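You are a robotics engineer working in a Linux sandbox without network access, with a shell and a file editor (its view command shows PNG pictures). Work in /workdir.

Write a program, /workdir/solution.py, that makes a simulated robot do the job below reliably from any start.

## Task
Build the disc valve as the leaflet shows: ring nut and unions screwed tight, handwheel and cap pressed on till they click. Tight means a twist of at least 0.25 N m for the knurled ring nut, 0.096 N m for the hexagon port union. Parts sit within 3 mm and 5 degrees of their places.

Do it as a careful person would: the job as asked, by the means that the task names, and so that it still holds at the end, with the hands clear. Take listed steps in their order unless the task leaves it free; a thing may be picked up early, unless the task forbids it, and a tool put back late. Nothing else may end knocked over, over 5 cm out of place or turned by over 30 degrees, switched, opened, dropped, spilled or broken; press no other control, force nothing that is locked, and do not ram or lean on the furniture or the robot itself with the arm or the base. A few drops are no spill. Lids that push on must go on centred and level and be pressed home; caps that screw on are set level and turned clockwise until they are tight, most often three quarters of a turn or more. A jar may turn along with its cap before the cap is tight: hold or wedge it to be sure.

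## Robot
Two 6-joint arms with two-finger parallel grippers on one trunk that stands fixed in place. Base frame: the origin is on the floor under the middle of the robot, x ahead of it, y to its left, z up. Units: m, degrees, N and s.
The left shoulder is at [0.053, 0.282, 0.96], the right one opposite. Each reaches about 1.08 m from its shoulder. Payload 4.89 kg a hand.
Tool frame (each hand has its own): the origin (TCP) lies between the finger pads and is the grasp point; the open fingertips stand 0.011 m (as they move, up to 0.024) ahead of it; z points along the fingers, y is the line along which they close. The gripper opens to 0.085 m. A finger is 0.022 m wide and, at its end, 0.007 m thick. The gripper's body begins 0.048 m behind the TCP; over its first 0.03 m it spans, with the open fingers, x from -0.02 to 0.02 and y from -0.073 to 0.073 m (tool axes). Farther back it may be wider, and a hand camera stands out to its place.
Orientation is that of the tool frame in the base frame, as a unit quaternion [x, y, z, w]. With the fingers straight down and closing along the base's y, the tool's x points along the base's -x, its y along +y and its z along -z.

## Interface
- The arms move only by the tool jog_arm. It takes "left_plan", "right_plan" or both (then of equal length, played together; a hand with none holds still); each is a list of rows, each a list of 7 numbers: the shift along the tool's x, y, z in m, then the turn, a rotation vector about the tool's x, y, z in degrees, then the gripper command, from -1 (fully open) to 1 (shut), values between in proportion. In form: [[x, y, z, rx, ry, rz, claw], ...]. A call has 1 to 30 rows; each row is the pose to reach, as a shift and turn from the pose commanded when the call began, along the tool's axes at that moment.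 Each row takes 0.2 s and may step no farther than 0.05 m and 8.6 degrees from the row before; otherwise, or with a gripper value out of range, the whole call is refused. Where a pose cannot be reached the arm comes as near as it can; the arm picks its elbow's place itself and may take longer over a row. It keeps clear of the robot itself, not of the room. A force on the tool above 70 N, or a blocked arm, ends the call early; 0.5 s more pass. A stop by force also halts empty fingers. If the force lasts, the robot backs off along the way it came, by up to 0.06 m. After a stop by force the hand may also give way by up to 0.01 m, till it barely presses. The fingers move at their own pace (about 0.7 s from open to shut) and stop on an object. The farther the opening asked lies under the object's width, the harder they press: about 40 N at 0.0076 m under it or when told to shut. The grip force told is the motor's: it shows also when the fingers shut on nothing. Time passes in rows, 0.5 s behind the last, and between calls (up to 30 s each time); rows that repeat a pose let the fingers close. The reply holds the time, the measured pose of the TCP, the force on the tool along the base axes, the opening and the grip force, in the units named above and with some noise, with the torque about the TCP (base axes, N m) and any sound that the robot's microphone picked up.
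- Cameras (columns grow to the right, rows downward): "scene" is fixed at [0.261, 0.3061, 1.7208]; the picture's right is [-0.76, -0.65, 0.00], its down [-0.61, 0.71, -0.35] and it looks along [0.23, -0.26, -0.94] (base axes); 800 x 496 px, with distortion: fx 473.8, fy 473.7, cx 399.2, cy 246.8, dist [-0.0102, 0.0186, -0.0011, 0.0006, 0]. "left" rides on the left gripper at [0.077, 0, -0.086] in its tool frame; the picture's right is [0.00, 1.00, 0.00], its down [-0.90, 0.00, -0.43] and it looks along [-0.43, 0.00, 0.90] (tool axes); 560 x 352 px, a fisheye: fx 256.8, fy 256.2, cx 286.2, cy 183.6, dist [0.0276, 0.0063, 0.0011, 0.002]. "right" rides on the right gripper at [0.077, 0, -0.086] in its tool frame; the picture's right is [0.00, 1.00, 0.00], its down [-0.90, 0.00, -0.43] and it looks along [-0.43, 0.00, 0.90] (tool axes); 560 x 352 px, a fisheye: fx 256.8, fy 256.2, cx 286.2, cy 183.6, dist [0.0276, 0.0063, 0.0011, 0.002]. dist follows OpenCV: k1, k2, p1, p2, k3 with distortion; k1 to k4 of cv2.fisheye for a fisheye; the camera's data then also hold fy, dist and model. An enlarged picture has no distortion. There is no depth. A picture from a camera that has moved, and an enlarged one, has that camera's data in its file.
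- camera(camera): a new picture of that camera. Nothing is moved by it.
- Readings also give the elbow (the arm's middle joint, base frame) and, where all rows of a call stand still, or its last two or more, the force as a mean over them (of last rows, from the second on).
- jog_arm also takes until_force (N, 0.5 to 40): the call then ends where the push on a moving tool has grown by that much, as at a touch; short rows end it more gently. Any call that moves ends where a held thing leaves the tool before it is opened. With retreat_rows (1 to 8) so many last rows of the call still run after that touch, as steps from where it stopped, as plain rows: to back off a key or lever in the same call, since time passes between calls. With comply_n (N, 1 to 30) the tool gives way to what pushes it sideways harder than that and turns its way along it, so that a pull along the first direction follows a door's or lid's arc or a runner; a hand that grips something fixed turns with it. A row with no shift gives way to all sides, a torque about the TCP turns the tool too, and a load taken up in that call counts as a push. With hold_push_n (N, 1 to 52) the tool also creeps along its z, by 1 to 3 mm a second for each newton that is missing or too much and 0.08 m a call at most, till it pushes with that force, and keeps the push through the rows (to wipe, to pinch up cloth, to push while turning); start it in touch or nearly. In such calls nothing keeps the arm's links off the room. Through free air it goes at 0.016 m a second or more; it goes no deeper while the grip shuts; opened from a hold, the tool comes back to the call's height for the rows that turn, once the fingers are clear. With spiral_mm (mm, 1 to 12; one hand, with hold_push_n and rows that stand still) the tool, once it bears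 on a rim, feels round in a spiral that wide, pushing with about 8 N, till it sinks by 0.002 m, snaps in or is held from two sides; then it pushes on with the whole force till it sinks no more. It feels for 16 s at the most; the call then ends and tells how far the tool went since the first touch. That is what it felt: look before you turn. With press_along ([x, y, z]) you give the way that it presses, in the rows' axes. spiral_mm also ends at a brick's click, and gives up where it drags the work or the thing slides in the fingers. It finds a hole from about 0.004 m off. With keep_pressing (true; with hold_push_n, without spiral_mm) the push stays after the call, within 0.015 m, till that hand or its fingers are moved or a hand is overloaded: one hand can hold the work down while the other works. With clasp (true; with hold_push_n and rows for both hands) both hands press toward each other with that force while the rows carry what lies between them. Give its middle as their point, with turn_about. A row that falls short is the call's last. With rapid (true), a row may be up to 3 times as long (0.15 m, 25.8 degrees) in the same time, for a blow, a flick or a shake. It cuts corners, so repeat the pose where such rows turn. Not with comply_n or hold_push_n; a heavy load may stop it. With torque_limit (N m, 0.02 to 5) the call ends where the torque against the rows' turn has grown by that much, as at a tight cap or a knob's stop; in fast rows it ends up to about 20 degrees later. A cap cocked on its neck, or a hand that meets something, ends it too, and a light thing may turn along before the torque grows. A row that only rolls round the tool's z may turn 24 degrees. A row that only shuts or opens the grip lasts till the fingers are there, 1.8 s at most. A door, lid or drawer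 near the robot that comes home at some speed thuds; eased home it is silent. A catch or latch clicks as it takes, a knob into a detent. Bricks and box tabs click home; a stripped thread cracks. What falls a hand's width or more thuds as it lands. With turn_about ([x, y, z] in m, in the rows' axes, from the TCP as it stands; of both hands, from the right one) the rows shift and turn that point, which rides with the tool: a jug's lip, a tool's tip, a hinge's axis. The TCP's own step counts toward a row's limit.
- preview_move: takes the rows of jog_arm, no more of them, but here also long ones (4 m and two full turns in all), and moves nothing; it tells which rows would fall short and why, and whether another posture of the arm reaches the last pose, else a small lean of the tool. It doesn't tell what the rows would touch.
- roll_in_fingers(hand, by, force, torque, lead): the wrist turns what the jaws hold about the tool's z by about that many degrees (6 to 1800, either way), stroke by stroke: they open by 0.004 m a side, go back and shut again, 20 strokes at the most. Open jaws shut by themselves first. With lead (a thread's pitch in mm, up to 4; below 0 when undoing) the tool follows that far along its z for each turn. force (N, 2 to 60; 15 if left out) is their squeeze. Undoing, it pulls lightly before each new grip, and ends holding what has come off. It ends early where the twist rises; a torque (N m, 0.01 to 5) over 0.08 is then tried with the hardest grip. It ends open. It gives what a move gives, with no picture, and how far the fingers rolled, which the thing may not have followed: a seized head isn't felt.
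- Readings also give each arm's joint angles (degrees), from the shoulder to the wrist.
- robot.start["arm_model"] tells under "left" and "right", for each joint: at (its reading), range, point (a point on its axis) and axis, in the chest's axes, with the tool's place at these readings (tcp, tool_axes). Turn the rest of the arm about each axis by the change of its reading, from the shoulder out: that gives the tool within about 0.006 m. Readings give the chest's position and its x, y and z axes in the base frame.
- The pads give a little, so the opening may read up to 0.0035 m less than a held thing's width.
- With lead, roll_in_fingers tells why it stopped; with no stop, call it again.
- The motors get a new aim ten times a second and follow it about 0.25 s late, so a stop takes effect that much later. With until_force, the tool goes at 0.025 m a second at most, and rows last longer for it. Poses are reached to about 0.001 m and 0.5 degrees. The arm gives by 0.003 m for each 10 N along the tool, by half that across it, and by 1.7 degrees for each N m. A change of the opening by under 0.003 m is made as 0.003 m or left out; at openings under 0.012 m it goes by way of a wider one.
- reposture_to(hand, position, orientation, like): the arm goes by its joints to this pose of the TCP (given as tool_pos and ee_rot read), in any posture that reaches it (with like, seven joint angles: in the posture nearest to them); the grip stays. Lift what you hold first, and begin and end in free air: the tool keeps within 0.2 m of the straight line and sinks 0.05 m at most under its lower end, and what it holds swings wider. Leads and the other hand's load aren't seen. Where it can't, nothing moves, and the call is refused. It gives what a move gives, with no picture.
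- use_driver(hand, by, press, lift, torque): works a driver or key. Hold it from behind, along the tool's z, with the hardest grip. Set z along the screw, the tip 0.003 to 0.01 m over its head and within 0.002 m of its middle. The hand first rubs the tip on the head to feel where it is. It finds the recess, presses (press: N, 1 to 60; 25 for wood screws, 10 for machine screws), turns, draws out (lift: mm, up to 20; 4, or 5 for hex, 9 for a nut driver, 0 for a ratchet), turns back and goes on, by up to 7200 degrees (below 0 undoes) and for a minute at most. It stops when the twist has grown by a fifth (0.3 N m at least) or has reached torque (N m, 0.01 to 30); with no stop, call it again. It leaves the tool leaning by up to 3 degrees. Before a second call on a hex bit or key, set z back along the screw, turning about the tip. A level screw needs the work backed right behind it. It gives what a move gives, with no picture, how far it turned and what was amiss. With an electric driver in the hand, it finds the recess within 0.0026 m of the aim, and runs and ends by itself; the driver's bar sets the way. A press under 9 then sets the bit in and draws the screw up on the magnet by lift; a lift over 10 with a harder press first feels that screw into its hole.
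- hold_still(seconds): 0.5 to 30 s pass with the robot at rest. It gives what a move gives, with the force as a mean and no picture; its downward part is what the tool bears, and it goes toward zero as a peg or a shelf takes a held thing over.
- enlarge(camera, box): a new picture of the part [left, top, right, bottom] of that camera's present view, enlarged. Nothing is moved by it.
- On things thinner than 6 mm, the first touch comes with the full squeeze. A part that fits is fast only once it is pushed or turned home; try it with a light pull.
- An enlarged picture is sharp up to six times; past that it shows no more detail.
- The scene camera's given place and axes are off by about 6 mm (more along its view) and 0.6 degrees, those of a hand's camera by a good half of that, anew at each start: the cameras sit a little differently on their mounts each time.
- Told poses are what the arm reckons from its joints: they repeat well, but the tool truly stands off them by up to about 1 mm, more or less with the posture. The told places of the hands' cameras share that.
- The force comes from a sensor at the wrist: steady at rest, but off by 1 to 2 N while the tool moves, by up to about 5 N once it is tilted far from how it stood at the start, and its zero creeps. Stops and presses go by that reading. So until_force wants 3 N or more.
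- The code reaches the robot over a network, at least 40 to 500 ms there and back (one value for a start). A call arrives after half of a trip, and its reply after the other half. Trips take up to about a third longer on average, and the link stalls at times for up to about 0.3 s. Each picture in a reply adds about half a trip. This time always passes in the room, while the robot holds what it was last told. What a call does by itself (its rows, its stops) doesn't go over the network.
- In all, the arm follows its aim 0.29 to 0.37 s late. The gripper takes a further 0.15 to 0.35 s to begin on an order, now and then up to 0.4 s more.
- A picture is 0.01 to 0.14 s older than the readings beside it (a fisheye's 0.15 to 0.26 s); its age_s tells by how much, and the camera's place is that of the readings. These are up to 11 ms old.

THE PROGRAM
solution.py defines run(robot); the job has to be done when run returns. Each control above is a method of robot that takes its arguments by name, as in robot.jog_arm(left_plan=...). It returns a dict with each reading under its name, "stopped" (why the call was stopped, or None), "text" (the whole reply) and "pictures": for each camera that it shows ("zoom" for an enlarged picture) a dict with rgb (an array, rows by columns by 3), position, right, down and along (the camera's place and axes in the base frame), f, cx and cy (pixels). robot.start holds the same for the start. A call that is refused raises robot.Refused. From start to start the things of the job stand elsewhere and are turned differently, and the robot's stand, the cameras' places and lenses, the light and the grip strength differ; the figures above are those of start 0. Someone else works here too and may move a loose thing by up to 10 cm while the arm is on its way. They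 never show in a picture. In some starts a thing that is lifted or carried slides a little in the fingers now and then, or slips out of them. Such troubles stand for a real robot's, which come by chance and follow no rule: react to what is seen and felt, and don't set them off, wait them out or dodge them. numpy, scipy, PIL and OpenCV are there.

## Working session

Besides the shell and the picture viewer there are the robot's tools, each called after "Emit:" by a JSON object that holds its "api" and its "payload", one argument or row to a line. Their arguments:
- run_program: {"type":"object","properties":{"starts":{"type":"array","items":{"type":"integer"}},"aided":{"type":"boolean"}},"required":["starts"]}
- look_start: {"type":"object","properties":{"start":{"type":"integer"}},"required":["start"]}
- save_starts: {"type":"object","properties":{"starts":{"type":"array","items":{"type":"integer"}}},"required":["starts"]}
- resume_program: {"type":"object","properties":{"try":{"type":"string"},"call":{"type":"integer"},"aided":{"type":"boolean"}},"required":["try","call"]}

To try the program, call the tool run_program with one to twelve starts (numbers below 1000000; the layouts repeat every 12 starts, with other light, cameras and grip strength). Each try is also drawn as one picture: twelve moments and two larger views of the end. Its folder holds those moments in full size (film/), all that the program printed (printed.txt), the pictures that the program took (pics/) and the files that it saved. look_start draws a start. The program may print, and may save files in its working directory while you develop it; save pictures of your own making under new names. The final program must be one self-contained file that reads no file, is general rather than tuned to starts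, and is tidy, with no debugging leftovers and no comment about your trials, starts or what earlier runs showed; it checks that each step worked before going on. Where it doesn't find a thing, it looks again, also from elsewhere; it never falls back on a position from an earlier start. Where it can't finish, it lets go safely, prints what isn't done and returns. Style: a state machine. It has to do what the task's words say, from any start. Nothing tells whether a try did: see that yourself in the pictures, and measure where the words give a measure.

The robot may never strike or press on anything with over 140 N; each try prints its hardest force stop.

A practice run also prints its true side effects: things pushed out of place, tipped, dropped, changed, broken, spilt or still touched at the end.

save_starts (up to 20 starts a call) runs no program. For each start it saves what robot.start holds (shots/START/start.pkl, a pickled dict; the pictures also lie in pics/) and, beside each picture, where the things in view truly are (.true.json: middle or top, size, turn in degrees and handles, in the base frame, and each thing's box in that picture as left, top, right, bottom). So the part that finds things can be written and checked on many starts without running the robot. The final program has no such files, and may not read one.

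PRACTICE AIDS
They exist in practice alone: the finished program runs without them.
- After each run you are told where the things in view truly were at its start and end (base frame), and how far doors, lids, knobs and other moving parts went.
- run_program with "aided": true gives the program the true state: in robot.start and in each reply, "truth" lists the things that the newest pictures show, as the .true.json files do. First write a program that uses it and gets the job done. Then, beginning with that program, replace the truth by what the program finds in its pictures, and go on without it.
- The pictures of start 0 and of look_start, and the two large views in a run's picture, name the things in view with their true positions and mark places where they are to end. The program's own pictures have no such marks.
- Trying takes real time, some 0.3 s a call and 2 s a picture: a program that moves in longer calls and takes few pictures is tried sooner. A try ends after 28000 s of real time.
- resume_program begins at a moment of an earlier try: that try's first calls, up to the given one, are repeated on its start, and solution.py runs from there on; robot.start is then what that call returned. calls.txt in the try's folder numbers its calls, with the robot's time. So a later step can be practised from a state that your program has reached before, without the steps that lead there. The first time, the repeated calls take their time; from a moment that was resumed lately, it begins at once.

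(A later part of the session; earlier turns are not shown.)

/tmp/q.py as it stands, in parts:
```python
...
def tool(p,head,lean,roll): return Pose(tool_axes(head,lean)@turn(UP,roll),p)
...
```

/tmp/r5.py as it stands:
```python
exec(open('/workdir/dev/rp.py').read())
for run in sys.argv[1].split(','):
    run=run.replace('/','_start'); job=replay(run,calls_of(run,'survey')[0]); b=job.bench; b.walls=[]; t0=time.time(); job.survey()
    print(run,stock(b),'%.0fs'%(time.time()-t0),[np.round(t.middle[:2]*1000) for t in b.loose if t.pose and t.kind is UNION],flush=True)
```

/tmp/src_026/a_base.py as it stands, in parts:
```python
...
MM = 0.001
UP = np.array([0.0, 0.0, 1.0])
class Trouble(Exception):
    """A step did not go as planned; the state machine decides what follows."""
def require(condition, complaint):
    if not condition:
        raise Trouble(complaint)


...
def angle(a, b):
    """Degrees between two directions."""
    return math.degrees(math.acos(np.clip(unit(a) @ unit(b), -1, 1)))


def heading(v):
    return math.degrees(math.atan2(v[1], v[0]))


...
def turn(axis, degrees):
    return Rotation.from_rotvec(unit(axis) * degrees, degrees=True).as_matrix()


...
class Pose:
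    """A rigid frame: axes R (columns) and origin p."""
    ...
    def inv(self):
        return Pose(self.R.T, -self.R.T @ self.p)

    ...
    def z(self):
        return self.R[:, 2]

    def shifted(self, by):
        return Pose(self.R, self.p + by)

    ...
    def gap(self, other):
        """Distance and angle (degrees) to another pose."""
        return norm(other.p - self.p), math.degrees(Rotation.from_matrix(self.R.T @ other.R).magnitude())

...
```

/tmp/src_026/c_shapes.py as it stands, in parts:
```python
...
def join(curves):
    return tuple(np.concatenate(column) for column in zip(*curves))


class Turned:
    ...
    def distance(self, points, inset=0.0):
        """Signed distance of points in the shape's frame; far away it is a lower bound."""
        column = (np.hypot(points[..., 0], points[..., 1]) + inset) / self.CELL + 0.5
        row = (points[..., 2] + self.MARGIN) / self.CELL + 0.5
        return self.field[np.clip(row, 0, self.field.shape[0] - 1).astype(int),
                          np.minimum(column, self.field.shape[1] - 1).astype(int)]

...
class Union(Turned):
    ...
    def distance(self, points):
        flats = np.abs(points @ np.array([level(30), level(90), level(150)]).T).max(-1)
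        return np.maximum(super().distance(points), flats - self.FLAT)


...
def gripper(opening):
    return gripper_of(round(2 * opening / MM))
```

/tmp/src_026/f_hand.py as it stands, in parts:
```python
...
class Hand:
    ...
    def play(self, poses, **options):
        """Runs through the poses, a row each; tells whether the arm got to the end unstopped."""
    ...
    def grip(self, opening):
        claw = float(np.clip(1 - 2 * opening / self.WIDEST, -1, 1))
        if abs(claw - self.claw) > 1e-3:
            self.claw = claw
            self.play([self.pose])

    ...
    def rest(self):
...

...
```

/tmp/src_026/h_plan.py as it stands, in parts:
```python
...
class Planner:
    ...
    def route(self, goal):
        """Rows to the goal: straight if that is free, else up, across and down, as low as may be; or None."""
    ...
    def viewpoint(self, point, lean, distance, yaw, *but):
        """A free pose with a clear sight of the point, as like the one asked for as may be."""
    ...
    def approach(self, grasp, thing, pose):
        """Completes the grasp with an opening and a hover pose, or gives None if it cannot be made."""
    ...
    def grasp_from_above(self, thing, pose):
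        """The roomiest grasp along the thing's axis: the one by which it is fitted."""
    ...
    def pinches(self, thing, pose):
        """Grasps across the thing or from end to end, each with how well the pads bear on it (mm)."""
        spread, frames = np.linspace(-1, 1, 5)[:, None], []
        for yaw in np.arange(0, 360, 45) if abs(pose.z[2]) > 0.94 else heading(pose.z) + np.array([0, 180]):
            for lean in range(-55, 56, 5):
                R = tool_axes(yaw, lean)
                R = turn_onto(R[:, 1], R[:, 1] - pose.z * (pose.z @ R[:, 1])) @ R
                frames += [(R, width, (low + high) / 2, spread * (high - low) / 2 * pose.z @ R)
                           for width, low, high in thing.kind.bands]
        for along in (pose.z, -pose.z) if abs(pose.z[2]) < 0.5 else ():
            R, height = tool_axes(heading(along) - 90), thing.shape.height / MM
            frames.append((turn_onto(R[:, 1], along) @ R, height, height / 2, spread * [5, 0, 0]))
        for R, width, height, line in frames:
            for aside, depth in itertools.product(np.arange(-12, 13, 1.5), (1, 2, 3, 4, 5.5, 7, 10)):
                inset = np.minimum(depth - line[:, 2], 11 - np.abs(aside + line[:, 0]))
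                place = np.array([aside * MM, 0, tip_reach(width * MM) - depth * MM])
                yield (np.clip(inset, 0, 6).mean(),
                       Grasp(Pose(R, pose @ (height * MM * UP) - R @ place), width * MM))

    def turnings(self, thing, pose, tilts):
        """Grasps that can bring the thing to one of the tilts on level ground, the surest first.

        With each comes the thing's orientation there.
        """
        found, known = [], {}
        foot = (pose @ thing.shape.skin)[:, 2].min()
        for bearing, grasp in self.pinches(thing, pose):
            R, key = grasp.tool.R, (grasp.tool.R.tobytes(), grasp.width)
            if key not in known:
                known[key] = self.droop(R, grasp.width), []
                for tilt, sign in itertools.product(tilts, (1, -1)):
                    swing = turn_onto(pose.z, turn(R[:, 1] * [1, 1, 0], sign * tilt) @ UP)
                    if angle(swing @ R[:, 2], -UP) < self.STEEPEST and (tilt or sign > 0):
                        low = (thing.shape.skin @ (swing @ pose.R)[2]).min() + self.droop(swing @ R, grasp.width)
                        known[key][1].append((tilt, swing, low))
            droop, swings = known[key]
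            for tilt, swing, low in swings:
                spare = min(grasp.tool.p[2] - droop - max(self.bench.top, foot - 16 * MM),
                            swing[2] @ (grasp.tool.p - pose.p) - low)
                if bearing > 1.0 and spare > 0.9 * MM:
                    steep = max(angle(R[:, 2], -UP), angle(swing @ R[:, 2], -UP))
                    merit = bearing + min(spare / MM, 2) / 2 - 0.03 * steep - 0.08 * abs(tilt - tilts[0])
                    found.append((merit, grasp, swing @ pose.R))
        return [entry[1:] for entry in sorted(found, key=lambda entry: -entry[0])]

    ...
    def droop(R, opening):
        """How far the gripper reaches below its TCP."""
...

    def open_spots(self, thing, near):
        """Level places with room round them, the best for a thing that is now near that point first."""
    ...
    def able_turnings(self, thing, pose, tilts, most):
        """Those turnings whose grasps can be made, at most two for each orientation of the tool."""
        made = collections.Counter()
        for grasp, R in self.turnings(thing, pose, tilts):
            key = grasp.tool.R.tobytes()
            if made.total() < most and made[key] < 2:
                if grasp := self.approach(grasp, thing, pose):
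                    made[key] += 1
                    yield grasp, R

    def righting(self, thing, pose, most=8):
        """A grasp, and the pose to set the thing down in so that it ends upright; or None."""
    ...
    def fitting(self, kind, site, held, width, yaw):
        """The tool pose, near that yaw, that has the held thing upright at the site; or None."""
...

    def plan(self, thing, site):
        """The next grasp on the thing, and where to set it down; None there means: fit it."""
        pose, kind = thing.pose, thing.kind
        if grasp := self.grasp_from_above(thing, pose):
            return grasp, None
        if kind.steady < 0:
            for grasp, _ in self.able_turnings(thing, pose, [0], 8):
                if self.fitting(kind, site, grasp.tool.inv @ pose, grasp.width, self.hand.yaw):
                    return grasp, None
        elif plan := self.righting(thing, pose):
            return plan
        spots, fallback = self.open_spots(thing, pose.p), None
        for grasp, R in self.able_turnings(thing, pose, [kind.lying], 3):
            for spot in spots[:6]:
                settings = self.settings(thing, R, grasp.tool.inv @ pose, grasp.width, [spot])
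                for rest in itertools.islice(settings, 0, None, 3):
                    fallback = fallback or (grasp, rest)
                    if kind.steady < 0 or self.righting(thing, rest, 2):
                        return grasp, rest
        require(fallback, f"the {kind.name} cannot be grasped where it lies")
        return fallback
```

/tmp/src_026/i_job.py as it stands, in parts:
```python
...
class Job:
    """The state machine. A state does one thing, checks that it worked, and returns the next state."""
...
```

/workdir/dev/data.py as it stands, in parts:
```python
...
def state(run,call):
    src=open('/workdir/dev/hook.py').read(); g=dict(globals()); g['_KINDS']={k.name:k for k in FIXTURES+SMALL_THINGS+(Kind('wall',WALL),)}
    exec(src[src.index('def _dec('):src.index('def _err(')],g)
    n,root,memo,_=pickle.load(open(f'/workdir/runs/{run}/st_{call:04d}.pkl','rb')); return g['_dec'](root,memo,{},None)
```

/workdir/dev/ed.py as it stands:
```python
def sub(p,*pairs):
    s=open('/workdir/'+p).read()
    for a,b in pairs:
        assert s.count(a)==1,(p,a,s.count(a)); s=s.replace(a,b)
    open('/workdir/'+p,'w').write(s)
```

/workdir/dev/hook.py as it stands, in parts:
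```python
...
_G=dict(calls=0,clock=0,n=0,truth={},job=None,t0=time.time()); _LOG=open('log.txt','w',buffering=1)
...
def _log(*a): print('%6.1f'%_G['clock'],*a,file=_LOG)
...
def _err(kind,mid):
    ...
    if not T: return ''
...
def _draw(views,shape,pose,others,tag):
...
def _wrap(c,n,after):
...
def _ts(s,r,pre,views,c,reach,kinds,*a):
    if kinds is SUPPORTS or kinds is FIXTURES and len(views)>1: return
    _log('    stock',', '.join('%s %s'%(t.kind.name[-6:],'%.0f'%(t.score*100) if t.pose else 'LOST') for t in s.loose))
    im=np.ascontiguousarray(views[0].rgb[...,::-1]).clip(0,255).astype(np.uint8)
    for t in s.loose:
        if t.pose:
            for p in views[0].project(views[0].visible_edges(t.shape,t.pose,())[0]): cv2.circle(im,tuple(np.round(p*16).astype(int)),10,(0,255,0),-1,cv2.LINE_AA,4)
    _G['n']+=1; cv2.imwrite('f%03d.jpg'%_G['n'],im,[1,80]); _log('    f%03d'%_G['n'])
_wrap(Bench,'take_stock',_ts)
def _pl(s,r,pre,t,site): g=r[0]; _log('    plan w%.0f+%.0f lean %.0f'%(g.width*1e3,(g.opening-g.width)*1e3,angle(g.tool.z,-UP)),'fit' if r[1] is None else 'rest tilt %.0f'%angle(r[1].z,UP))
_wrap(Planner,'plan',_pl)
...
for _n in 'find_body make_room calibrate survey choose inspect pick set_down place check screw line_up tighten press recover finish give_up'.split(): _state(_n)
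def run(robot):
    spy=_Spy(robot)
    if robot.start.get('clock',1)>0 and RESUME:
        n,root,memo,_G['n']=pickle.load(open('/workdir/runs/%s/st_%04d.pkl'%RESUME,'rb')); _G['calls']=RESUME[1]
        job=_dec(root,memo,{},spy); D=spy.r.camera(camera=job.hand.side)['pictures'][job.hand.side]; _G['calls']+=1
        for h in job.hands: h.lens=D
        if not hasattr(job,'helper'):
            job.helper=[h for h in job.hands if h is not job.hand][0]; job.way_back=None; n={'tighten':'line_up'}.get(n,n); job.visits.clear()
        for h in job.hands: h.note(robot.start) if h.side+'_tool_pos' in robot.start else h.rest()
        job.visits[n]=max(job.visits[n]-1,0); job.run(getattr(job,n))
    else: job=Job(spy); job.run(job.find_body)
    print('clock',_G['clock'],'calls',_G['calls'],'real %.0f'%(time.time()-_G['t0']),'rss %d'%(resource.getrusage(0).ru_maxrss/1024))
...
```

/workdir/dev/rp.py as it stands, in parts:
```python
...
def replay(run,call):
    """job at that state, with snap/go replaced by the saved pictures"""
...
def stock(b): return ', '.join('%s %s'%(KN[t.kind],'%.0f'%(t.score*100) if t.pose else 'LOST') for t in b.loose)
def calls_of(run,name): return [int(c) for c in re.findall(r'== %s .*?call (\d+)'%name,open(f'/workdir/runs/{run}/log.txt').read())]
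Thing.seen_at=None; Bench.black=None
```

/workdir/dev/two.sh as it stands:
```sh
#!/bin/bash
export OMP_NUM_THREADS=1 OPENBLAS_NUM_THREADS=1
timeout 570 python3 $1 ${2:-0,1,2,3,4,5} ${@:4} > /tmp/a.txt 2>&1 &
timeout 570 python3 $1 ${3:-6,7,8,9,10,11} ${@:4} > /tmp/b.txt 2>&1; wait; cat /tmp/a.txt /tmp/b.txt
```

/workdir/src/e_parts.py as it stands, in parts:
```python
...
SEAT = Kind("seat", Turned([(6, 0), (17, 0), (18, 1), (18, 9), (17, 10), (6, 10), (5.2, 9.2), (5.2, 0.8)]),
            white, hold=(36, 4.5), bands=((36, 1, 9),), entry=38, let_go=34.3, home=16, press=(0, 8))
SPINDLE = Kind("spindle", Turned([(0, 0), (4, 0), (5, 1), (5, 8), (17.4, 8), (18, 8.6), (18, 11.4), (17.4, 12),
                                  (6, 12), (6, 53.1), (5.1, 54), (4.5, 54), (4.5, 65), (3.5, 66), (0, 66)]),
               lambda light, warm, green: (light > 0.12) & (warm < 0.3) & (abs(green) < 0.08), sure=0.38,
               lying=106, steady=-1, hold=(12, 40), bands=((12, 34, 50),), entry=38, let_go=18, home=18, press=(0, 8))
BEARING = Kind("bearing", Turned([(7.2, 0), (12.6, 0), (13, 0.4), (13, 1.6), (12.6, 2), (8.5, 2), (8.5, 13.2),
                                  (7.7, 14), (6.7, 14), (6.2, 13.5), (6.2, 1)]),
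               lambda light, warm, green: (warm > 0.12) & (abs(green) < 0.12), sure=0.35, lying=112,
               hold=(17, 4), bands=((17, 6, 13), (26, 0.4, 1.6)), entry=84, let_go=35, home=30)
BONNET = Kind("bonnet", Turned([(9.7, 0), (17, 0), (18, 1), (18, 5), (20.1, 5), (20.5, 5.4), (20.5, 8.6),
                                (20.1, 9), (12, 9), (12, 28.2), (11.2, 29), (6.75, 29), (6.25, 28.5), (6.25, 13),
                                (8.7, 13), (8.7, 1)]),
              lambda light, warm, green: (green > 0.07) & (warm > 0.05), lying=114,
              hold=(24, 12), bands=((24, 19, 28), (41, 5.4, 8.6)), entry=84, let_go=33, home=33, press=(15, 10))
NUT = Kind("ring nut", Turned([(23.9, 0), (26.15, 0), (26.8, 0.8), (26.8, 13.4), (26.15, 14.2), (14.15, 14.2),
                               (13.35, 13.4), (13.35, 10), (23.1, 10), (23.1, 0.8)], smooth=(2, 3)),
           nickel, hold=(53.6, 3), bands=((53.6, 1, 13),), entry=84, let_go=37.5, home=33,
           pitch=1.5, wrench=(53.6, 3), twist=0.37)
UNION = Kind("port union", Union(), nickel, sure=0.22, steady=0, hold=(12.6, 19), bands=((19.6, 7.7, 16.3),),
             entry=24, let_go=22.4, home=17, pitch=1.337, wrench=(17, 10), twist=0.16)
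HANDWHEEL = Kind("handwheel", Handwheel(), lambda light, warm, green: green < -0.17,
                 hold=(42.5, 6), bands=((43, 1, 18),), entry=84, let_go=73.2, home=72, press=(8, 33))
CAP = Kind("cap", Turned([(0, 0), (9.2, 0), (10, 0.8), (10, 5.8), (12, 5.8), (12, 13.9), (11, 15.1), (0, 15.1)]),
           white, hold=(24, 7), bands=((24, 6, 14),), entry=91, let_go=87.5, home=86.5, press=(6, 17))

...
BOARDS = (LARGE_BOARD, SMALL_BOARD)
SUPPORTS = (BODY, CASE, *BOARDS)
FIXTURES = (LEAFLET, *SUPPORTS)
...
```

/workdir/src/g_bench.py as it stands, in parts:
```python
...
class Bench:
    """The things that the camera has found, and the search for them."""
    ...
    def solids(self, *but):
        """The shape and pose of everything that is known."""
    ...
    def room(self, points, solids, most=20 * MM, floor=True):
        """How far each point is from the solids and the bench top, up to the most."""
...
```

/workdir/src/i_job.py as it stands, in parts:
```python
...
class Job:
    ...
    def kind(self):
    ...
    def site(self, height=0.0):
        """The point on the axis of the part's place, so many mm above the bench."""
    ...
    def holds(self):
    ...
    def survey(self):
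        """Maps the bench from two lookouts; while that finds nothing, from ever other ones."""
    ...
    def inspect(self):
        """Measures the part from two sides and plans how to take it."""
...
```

```bash
cd /workdir; echo "Planner.caution=0.; Bench.walls=[]" >> dev/rp.py; cat > /tmp/r6.py <<'E'
exec(open('/workdir/dev/rp.py').read())
_bs=busy_spots
def busy_spots(*a):
    r=_bs(*a[:-1],8); print('spots',np.round(r[:,:2]*1000).tolist()); return r[:a[-1]]
_fit=Bench.fit
def fit(s,kind,guess,views):
    r=_fit(s,kind,guess,views)
    if kind is UNION and r[0]>.2: print('   ',np.round(guess.p*1000),'%.2f'%r[0],np.round(r[2]@kind.shape.middle*1000),'%.0f'%angle(r[2].z,UP))
    return r
Bench.fit=fit
for run in sys.argv[1].split(','):
    run=run.replace('/','_start'); job=replay(run,calls_of(run,'survey')[0]); b=job.bench; b.walls=[]; t0=time.time(); job.survey()
E
dev/two.sh /tmp/r6.py 026/15 026/32;  dev/two.sh /tmp/r5.py 023/1,023/2,023/4,024/18,024/22,024/23 023/7,023/8,023/9,024/26,024/12,024/15
```

```text
spots [[447.0, 202.0], [369.0, 98.0], [295.0, 172.0], [283.0, 72.0], [273.0, 140.0], [299.0, 352.0], [579.0, -252.0], [873.0, 126.0]]
    [435. 198. 748.] 0.22 [445. 204. 749.] 109
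    [375. 105. 748.] 0.43 [367.  96. 749.] 91
    [359.  89. 748.] 0.36 [368.  97. 749.] 97
    [355. 101. 749.] 0.23 [365.  93. 752.] 93
    [305. 170. 748.] 0.23 [303. 157. 750.] 97
    [303. 143. 749.] 0.21 [303. 157. 754.] 85
spots [[611.0, -299.0], [645.0, -221.0], [475.0, -89.0], [471.0, -117.0], [423.0, -143.0], [401.0, -149.0], [679.0, -243.0], [377.0, -587.0]]
    [ 606. -300.  750.] 0.27 [ 610. -288.  748.] 89
    [ 639. -215.  750.] 0.35 [ 642. -228.  749.] 94
    [ 646. -247.  750.] 0.25 [ 645. -233.  749.] 81
    [ 647. -238.  750.] 0.26 [ 641. -227.  751.] 99
023_start1 leaflet 68, body 73, case 88, big 71, small 59, wheel 66, bonnet 49, ring 52, nut 83, seat 60, spindle 52, bearing 66, plug 47, cap 61, union 43, union 36 17s [array([367.,   5.]), array([596.,  76.])]
023_start2 leaflet 60, body 76, case 89, big 65, small 59, wheel 68, bonnet 63, ring 43, nut 81, seat 67, spindle 59, bearing 56, plug 44, cap 70, union 45, union 33 14s [array([355., 123.]), array([469.,  83.])]
023_start4 leaflet 69, body 70, case 89, big 74, small 55, wheel 77, bonnet 66, ring 52, nut 63, seat 68, spindle 43, bearing 48, plug 47, cap 62, union 52, union 40 14s [array([475., 131.]), array([391., 191.])]
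024_start18 leaflet 66, body 67, case 83, big 70, small 51, wheel 61, bonnet 52, ring 53, nut 82, seat 60, spindle 51, bearing 57, plug 39, cap 60, union 35, union 30 11s [array([473., 237.]), array([464., 182.])]
024_start22 leaflet 66, body 69, case 89, big 69, small 54, wheel 63, bonnet 60, ring 57, nut 84, seat 62, spindle 59, bearing 55, plug 48, cap 65, union 44, union 38 11s [array([394., 171.]), array([507., 166.])]
024_start23 leaflet 66, body 71, case 86, big 67, small 47, wheel 61, bonnet 53, ring 48, nut 80, seat 60, spindle 47, bearing 55, plug 44, cap 67, union 47, union 46 11s [array([370., 102.]), array([401., 159.])]
023_start7 leaflet 68, body 72, case 88, big 77, small 45, wheel 67, bonnet 59, ring 51, nut 84, seat 74, spindle 56, bearing 68, plug 45, cap 63, union 44, union 42 15s [array([406., 191.]), array([355., 141.])]
023_start8 leaflet 60, body 75, case 89, big 73, small 54, wheel 60, bonnet 64, ring 48, nut 86, seat 65, spindle 56, bearing 63, plug 45, cap 62, union 44, union 36 14s [array([ 612., -288.]), array([ 642., -227.])]
023_start9 leaflet 63, body 71, case 88, big 65, small 50, wheel 55, bonnet 69, ring 47, nut 59, seat 53, spindle 53, bearing 61, plug 36, cap 65, union 37, union 35 21s [array([440.,  -8.]), array([523., 139.])]
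024_start26 leaflet 61, body 75, case 88, big 63, small 57, wheel 68, bonnet 62, ring 47, nut 84, seat 67, spindle 48, bearing 52, plug 34, cap 60, union 42, union 30 10s [array([356., 123.]), array([469.,  83.])]
024_start12 leaflet 68, body 70, case 80, big 63, small 50, wheel 61, bonnet 53, ring 48, nut 75, seat 60, spindle 51, bearing 62, plug 39, cap 61, union 41, union 23 18s [array([430., 141.]), array([309.,  59.])]
024_start15 leaflet 60, body 76, case 90, big 73, small 61, wheel 55, bonnet 61, ring 47, nut 83, seat 62, spindle 55, bearing 57, plug 37, cap 61, union 40, union 34 10s [array([446., 206.]), array([371.,  93.])]
```

```bash
cd /workdir; cat > /tmp/r7.py <<'E'
exec(open('/workdir/dev/rp.py').read())
for c in map(int,sys.argv[1].split(',')):
    job=replay('026_start25',c); P=job.planner; t0=time.time()
    try: job.inspect(); print('ok',job.grasp.width,job.grasp.opening,angle(job.grasp.tool.z,-UP),time.time()-t0)
    except Trouble as e: print(e,time.time()-t0)
    t=job.part; pose=t.pose; print(pose.p,angle(pose.z,UP),(pose@t.shape.skin)[:,2].min()-job.bench.top)
    for tilts in ([0,12,24],[114]):
        T=P.turnings(t,pose,tilts); print(tilts,len(T),collections.Counter(round(g.width*1000) for g,_ in T))
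        why=collections.Counter()
        for g,R in T:
            others=job.bench.solids(t); r=P.room(g.tool,g.width,others); pen=t.shape.distance((pose.inv@g.tool)@gripper(g.width+.001).skin).min()
            why[round(g.width*1000),'room' if r<.0006 else 'pen' if pen<-.0005 else 'ok' if P.approach(g,t,pose) else 'way']+=1
        print('  ',why)
    sp=P.open_spots(t,pose.p); print(len(sp),np.round(np.array(sp)*1000).tolist())
E
dev/two.sh /tmp/r7.py 84 100
```

```text
the bonnet cannot be grasped where it lies 12.388251066207886
[0.5417 0.1167 0.7632] 114.00397442081983 -0.00011572526450154275
[0, 12, 24] 988 Counter({24: 587, 41: 401})
   Counter({(24, 'room'): 587, (41, 'room'): 401})
[114] 6679 Counter({41: 3626, 24: 2965, 29: 88})
   Counter({(41, 'room'): 3626, (24, 'room'): 2902, (24, 'pen'): 63, (29, 'ok'): 48, (29, 'room'): 30, (29, 'way'): 10})
14 [[552.0, 94.0, 741.0], [592.0, -82.0, 757.0], [464.0, 102.0, 757.0], [520.0, 190.0, 741.0], [568.0, -106.0, 757.0], [624.0, -74.0, 757.0], [424.0, 70.0, 757.0], [672.0, -42.0, 757.0], [552.0, -34.0, 757.0], [592.0, 254.0, 741.0], [600.0, -114.0, 757.0], [544.0, -66.0, 757.0], [544.0, -130.0, 757.0], [584.0, -50.0, 757.0]]
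ok 0.029 0.043000000000000003 24.00299023712261 12.112825393676758
[0.5419 0.1167 0.7641] 114.00299023712263 0.000745616525568038
[0, 12, 24] 1080 Counter({24: 655, 41: 425})
   Counter({(24, 'room'): 655, (41, 'room'): 425})
[114] 6725 Counter({41: 3644, 24: 2993, 29: 88})
   Counter({(41, 'room'): 3644, (24, 'room'): 2940, (29, 'ok'): 56, (24, 'pen'): 53, (29, 'room'): 30, (29, 'way'): 2})
14 [[456.0, 118.0, 757.0], [552.0, 94.0, 741.0], [592.0, -82.0, 757.0], [520.0, 190.0, 741.0], [568.0, -106.0, 757.0], [624.0, -74.0, 757.0], [424.0, 70.0, 757.0], [672.0, -42.0, 757.0], [552.0, -34.0, 757.0], [592.0, 254.0, 741.0], [600.0, -114.0, 757.0], [544.0, -66.0, 757.0], [584.0, -50.0, 757.0], [544.0, -130.0, 757.0]]
```

```bash
cd /workdir; python3 - <<'E'
import sys; sys.path.insert(0,'/workdir/dev')
from ed import sub
sub('src/h_plan.py',('''                        low = (thing.shape.skin @ (swing @ pose.R)[2]).min() + self.droop(swing @ R, grasp.width)
''','''                        droop = max(self.droop(swing @ R, grasp.width + play) for play in (0, 12 * MM))
                        low = (thing.shape.skin @ (swing @ pose.R)[2]).min() + droop
'''))
E
dev/two.sh /tmp/r7.py 84 100 | cut -c1-200
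cat > dev/a4.py <<'E'
# planner success for dropped parts at random places and stances
exec(open('/workdir/dev/rp.py').read())
rng=np.random.default_rng(int(sys.argv[2]) if len(sys.argv)>2 else 0); T0=time.time()
for a in sys.argv[1].split(','):
    run='026_start'+a; L=open(f'/workdir/runs/{run}/log.txt').read()
    for kind in (SEAT,SPINDLE,BEARING,BONNET,NUT,UNION,HANDWHEEL,CAP):
        c=int(re.search(r'== pick %s call (\d+)'%kind.name,L).group(1)); out=[]
        for tilt in (kind.lying,180,0):
            if kind is SPINDLE and tilt!=kind.lying or kind is SEAT and tilt==180: continue
            job=replay(run,c); b=job.bench; t=job.part; P=job.planner
            for _ in range(500):
                R=turn(UP,rng.uniform(0,360))@turn([0,1,0],tilt); p=b.body.pose.p+[*rng.normal(0,.07,2),0]
                pose=Pose(R,p-[0,0,(t.shape.skin@R[2]).min()]); m=pose@t.shape.middle
                if cv2.pointPolygonTest(cv2.convexHull(np.float32(b.footholds)),m[:2].tolist(),True)<0: continue
                if all(bd.shape.distance(bd.pose.inv@np.array([m[0],m[1],b.top+.008]))>-.006 for bd in b.loose if bd.kind in BOARDS): pass
                else: pose=pose.shifted(.016*UP)
                if b.room(pose@t.shape.skin,b.solids(t),floor=False).min()>-.0004: break
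            t.pose=pose; t0=time.time(); steps=[]
            for k in range(5):
                job.hand.pose=job.hand.viewpoint(t.middle,job.hand.yaw,8,.19)
                try: g,rest=P.plan(t,job.site())
                except Trouble: steps.append('FAIL(gap %.0f)'%(1000*b.room(t.pose@t.shape.skin+.003*UP,b.solids(t),floor=False).min())); break
                if rest is None: steps.append('fit'); break
                steps.append('%.0f'%angle(rest.z,UP))
                if angle(rest.z,UP)<30: rest=Pose(None,[*rest.p[:2],(rest@t.shape.skin)[:,2].min()])
                t.pose=rest
            out.append('%d:%s %.0fs'%(tilt,'>'.join(steps),time.time()-t0))
        print(a,KN[kind],' | '.join(out),flush=True)
E
dev/two.sh dev/a4.py 12,17,32 25,30,35
```

```text
ok 0.029 0.043000000000000003 24.00397442081983 13.759321928024292
[0.5417 0.1167 0.7632] 114.00397442081983 -0.00011572526450154275
[0, 12, 24] 988 Counter({24: 587, 41: 401})
   Counter({(24, 'room'): 587, (41, 'room'): 401})
[114] 6651 Counter({41: 3626, 24: 2965, 29: 60})
   Counter({(41, 'room'): 3626, (24, 'room'): 2902, (24, 'pen'): 63, (29, 'ok'): 28, (29, 'room'): 26, (29, 'way'): 6})
14 [[552.0, 94.0, 741.0], [592.0, -82.0, 757.0], [464.0, 102.0, 757.0], [520.0, 190.0, 741.0], [568.0, -106.0, 757.0], [624.0, -74.0, 757.0], [424.0, 70.0, 757.0], [672.0, -42.0, 757.0], [552.0, -34.0
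ok 0.029 0.043000000000000003 24.00299023712261 13.959107160568237
[0.5419 0.1167 0.7641] 114.00299023712263 0.000745616525568038
[0, 12, 24] 1080 Counter({24: 655, 41: 425})
   Counter({(24, 'room'): 655, (41, 'room'): 425})
[114] 6697 Counter({41: 3644, 24: 2993, 29: 60})
   Counter({(41, 'room'): 3644, (24, 'room'): 2940, (24, 'pen'): 53, (29, 'ok'): 32, (29, 'room'): 26, (29, 'way'): 2})
14 [[456.0, 118.0, 757.0], [552.0, 94.0, 741.0], [592.0, -82.0, 757.0], [520.0, 190.0, 741.0], [568.0, -106.0, 757.0], [624.0, -74.0, 757.0], [424.0, 70.0, 757.0], [672.0, -42.0, 757.0], [552.0, -34.0
12 seat 90:24>fit 0s | 0:FAIL(gap 1) 16s
12 spindle 106:fit 0s
12 bearing 112:24>fit 0s | 180:112>24>fit 4s | 0:fit 0s
12 bonnet 114:12>fit 0s | 180:114>12>fit 3s | 0:fit 0s
12 nut 90:24>fit 0s | 180:90>24>fit 2s | 0:fit 0s
12 union 90:90>0>fit 2s | 180:90>0>fit 2s | 0:fit 0s
12 wheel 90:12>fit 0s | 180:90>12>fit 3s | 0:fit 0s
12 cap 90:12>fit 0s | 180:90>12>fit 6s | 0:fit 0s
17 seat 90:24>fit 0s | 0:fit 0s
17 spindle 106:106>106>106>106>106 5s
17 bearing 112:24>fit 1s | 180:112>24>fit 4s | 0:fit 0s
17 bonnet 114:12>fit 0s | 180:114>24>fit 44s | 0:fit 0s
17 nut 90:24>fit 0s | 180:90>24>fit 4s | 0:fit 0s
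17 union 90:0>fit 0s | 180:90>0>fit 2s | 0:fit 0s
17 wheel 90:12>fit 0s | 180:90>12>fit 2s | 0:fit 0s
17 cap 90:24>fit 2s | 180:FAIL(gap 3) 5s | 0:fit 0s
32 seat 90:24>fit 2s | 0:fit 0s
32 spindle 106:FAIL(gap 3) 3s
32 bearing 112:112>24>fit 4s | 180:112>24>fit 5s | 0:fit 0s
32 bonnet 114:24>fit 0s | 180:114>12>fit 3s | 0:fit 0s
32 nut 90:24>fit 0s | 180:90>24>fit 4s | 0:fit 0s
32 union 90:90>0>fit 1s | 180:90>0>fit 2s | 0:fit 0s
32 wheel 90:12>fit 0s | 180:90>12>fit 2s | 0:fit 0s
32 cap 90:90>24>fit 3s | 180:FAIL(gap 7) 1s | 0:fit 0s
25 seat 90:90>24>fit 6s | 0:fit 0s
25 spindle 106:FAIL(gap 3) 4s
25 bearing 112:FAIL(gap 7) 8s | 180:112>24>fit 3s | 0:fit 0s
25 bonnet 114:12>fit 0s | 180:114>12>fit 3s | 0:fit 0s
25 nut 90:24>fit 0s | 180:90>24>fit 4s | 0:fit 0s
25 union 90:90>0>fit 2s | 180:FAIL(gap 5) 2s | 0:fit 0s
25 wheel 90:24>fit 0s | 180:90>12>fit 7s | 0:fit 0s
25 cap 90:12>fit 0s | 180:FAIL(gap 12) 1s | 0:fit 0s
30 seat 90:24>fit 1s | 0:fit 0s
30 spindle 106:106>fit 9s
30 bearing 112:112>24>fit 2s | 180:112>24>fit 4s | 0:fit 0s
30 bonnet 114:12>fit 0s | 180:114>24>fit 3s | 0:fit 0s
30 nut 90:24>fit 0s | 180:90>24>fit 4s | 0:fit 0s
30 union 90:0>fit 1s | 180:FAIL(gap 10) 4s | 0:fit 0s
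30 wheel 90:24>fit 1s | 180:90>12>fit 3s | 0:fit 0s
30 cap 90:24>fit 0s | 180:FAIL(gap 19) 1s | 0:fit 0s
35 seat 90:24>fit 0s | 0:fit 0s
35 spindle 106:106>fit 1s
35 bearing 112:FAIL(gap 6) 7s | 180:112>24>fit 3s | 0:fit 0s
35 bonnet 114:114>24>fit 5s | 180:114>12>fit 3s | 0:fit 0s
35 nut 90:24>fit 0s | 180:90>24>fit 4s | 0:fit 0s
35 union 90:0>fit 0s | 180:90>0>fit 3s | 0:fit 0s
35 wheel 90:12>fit 0s | 180:90>12>fit 2s | 0:fit 0s
35 cap 90:90>12>fit 5s | 180:90>12>fit 6s | 0:fit 0s
```

```bash
cd /workdir; python3 - <<'E'
import sys; sys.path.insert(0,'/workdir/dev')
from ed import sub
s=open('src/h_plan.py').read()
a=s.index('    def plan(self, thing, site):')
s=s[:a]+'''    def headway(self, thing, pose, site, most):
        """A grasp that fits the thing or rights it, and where to set it down in that case; or None."""
        if grasp := self.grasp_from_above(thing, pose):
            return grasp, None
        if thing.kind.steady >= 0:
            return self.righting(thing, pose, most)
        for grasp, _ in self.able_turnings(thing, pose, [0], 3 * most):
            if self.fitting(thing.kind, site, grasp.tool.inv @ pose, grasp.width, self.hand.yaw):
                return grasp, None
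        return None

    def plan(self, thing, site):
        """The next grasp on the thing, and where to set it down; None there means: fit it.

        A thing that allows no headway is laid on its side where it does, or else just moved into the open.
        """
        if plan := self.headway(thing, thing.pose, site, 8):
            return plan
        spots, fallback = self.open_spots(thing, thing.pose.p), None
        for tilt in (thing.kind.lying, angle(thing.pose.z, UP)):
            for grasp, R in self.able_turnings(thing, thing.pose, [tilt], 3):
                for spot in spots[:6]:
                    settings = self.settings(thing, R, grasp.tool.inv @ thing.pose, grasp.width, [spot])
                    for rest in itertools.islice(settings, 0, None, 3):
                        fallback = fallback or (grasp, rest)
                        if self.headway(thing, rest, site, 2):
                            return grasp, rest
            if fallback:
                return fallback
        raise Trouble(f"the {thing.kind.name} cannot be grasped where it lies")
'''
open('src/h_plan.py','w').write(s)
sub('src/h_plan.py',('''            key = grasp.tool.R.tobytes()
''','''            key = grasp.tool.R.tobytes(), grasp.width
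'''),
('''at most two for each orientation of the tool.''','''at most two for each width and orientation of the tool.'''),
('''        for yaw in np.arange(0, 360, 45) if abs(pose.z[2]) > 0.94 else heading(pose.z) + np.array([0, 180]):
            for lean in range(-55, 56, 5):
''','''        standing = abs(pose.z[2]) > 0.94
        for yaw in np.arange(0, 360, 22.5) if standing else heading(pose.z) + np.array([0, 180]):
            for lean in (-55, -45, -35, -20, 0, 20, 35, 45, 55) if standing else range(-55, 56, 5):
'''))
sub('src/e_parts.py',('''lying=106, steady=-1, hold=(12, 40), bands=((12, 34, 50),), entry=38, let_go=18, home=18, press=(0, 8))''','''lying=106, steady=-1, hold=(12, 40), bands=((12, 34, 50), (36, 8.6, 11.4)),
               entry=38, let_go=18, home=18, press=(0, 8))'''))
E
dev/two.sh dev/a4.py 12,17,32 25,30,35 | grep "FAIL\|spindle\|[0-9][0-9]s"
```

```text
12 seat 90:24>fit 0s | 0:FAIL(gap 1) 14s
12 spindle 106:fit 1s
17 spindle 106:106>fit 8s
17 bonnet 114:12>fit 0s | 180:114>24>fit 52s | 0:fit 0s
17 cap 90:24>fit 2s | 180:180>180>180>180>180 228s | 0:fit 0s
32 spindle 106:106>fit 2s
32 cap 90:90>24>fit 3s | 180:FAIL(gap 7) 7s | 0:fit 0s
25 spindle 106:FAIL(gap 3) 21s
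25 bearing 112:FAIL(gap 7) 18s | 180:112>24>fit 3s | 0:fit 0s
25 union 90:90>0>fit 2s | 180:180>90>0>fit 45s | 0:fit 0s
25 cap 90:12>fit 0s | 180:180>90>12>fit 46s | 0:fit 0s
30 spindle 106:106>fit 19s
30 cap 90:24>fit 0s | 180:180>180>180>180>180 138s | 0:fit 0s
35 spindle 106:106>fit 2s
35 bearing 112:FAIL(gap 6) 14s | 180:112>24>fit 3s | 0:fit 0s
```

```bash
cd /workdir; cat > /tmp/r8.py <<'E'
exec(open('/workdir/dev/rp.py').read())
for a in sys.argv[1].split(','):
    run='026_start'+a; L=open(f'/workdir/runs/{run}/log.txt').read(); kind=CAP
    c=int(re.search(r'== pick %s call (\d+)'%kind.name,L).group(1)); job=replay(run,c); b=job.bench; t=job.part; P=job.planner
    spots=P.open_spots(t,t.middle); print(a,'body',b.body.pose.p*1000,np.round(np.array(spots)*1000).tolist())
    for sp in spots[:3]:
        R=turn([0,1,0],180); t.pose=Pose(R,sp+.0151*UP); T=P.turnings(t,t.pose,[90]); print(' ',len(T),collections.Counter(round(angle(g.tool.z,-UP)) for g,_ in T))
        for g,R in P.able_turnings(t,t.pose,[90],6):
            held=g.tool.inv@t.pose
            print('    lean %.0f -> %.0f'%(angle(g.tool.z,-UP),angle((Pose(R)@held.inv).z,-UP)),np.round(held.inv.p*1000,1),[len(list(P.settings(t,R,held,g.width,[s]))) for s in spots[:8]])
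E
dev/two.sh /tmp/r8.py 17 30
```

```text
17 body [404.6297  67.5593 739.4853] [[473.0, 168.0, 739.0], [497.0, 144.0, 739.0], [385.0, 184.0, 755.0], [537.0, 104.0, 755.0], [521.0, 72.0, 755.0], [561.0, 80.0, 755.0], [441.0, 160.0, 739.0], [337.0, 160.0, 755.0], [521.0, 40.0, 755.0], [553.0, 48.0, 755.0], [465.0, 200.0, 739.0], [585.0, 56.0, 755.0], [489.0, 48.0, 755.0], [505.0, 8.0, 755.0]]
  0 Counter()
  0 Counter()
  3058 Counter({45: 1376, 55: 1034, 35: 648})
30 body [463.8041  86.3989 741.3147] [[356.0, 114.0, 757.0], [396.0, 154.0, 757.0], [388.0, 106.0, 757.0], [428.0, 146.0, 757.0], [452.0, 242.0, 741.0], [476.0, 218.0, 741.0], [364.0, 178.0, 741.0], [388.0, 202.0, 741.0], [476.0, -30.0, 757.0], [508.0, -22.0, 757.0], [388.0, 26.0, 741.0], [572.0, 42.0, 757.0], [540.0, -6.0, 757.0], [476.0, -62.0, 757.0]]
  3058 Counter({45: 1376, 55: 1034, 35: 648})
  3058 Counter({45: 1376, 55: 1034, 35: 648})
  3058 Counter({45: 1376, 55: 1034, 35: 648})
```

```bash
cd /workdir; python3 - <<'E'
import sys; sys.path.insert(0,'/workdir/dev')
from ed import sub
sub('src/h_plan.py',('''                        if self.headway(thing, rest, site, 2):
''','''                        if tilt > 150 or self.headway(thing, rest, site, 2):
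'''),
('''        A thing that allows no headway is laid on its side where it does, or else just moved into the open.
''','''        A thing that allows no headway is laid on its side where it does. Failing that it is moved into
        the open as it is; if it is upturned, any open place will do.
'''))
sub('src/e_parts.py',('''white, hold=(24, 7), bands=((24, 6, 14),), entry''','''white, hold=(24, 7), bands=((24, 6, 14), (20, 1, 5)), entry'''))
s=open('dev/hook.py').read()
s=s.replace('def run(robot):\n','''DROP=0
_go=Job.go
def _go_drop(s,goal):
    h=s.hand
    if DROP and h.load and _G['rng'].random()<DROP*.5**_G['drops'].count(len(s.todo)) and h.pose.gap(goal)[0]>.02 and (way:=s.planner.route(goal)):
        k=int(_G['rng'].integers(2,max(3,len(way)-1))); _G['drops'].append(len(s.todo)); h.play(way[:k])
        h.claw=float(np.clip(1-2*(h.opening+.008)/.085,-1,1)); h.play(way[k:k+3] or [h.pose]); h.play([h.pose]*2)
        _log('    DROP row %d of %d at'%(k,len(way)),h.pose.p*1000); h.grip(0); require(s.holds(),'dropped on purpose')
    return _go(s,goal)
Job.go=_go_drop
def run(robot):
    _G['rng']=np.random.default_rng(int(abs(robot.start['left_tool_pos'][0]*1e4+robot.start['right_tool_pos'][1]*1e6))); _G['drops']=[]
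''')
s=s.replace("if kinds is SUPPORTS or kinds is FIXTURES and len(views)>1: return","if kinds is SUPPORTS or kinds is FIXTURES and len(views)>1: return\n    _G['v']=views")
s=s.replace("def _pl(s,r","_wrap(Bench,'suspect',lambda s,r,pre,t,views,*a:_log('    suspect',t.pose and ('%.2f'%t.score,t.middle*1000,round(angle(t.pose.z,UP)),_err(t.kind,t.middle),_draw(views[:1],t.shape,t.pose,(),'suspect'))))\ndef _pl(s,r")
open('dev/hook.py','w').write(s)
E
awk 'length>120{print FILENAME": "FNR}' src/*.py; dev/two.sh dev/a4.py 12,17,32 25,30,35 | grep "FAIL\|cap\|[0-9][0-9]s"
```

```text
12 seat 90:24>fit 0s | 0:FAIL(gap 1) 13s
12 cap 90:12>fit 0s | 180:90>12>fit 12s | 0:fit 0s
17 bonnet 114:12>fit 0s | 180:114>24>fit 43s | 0:fit 0s
17 cap 90:24>fit 2s | 180:90>12>fit 11s | 0:fit 0s
32 cap 90:90>24>fit 4s | 180:FAIL(gap 7) 36s | 0:fit 0s
25 spindle 106:FAIL(gap 3) 18s
25 bearing 112:FAIL(gap 7) 15s | 180:112>24>fit 3s | 0:fit 0s
25 cap 90:12>fit 1s | 180:90>12>fit 3s | 0:fit 0s
30 spindle 106:106>fit 16s
30 cap 90:24>fit 0s | 180:90>24>fit 3s | 0:fit 0s
35 bearing 112:FAIL(gap 6) 14s | 180:112>24>fit 3s | 0:fit 0s
35 cap 90:90>12>fit 6s | 180:90>12>fit 11s | 0:fit 0s
```

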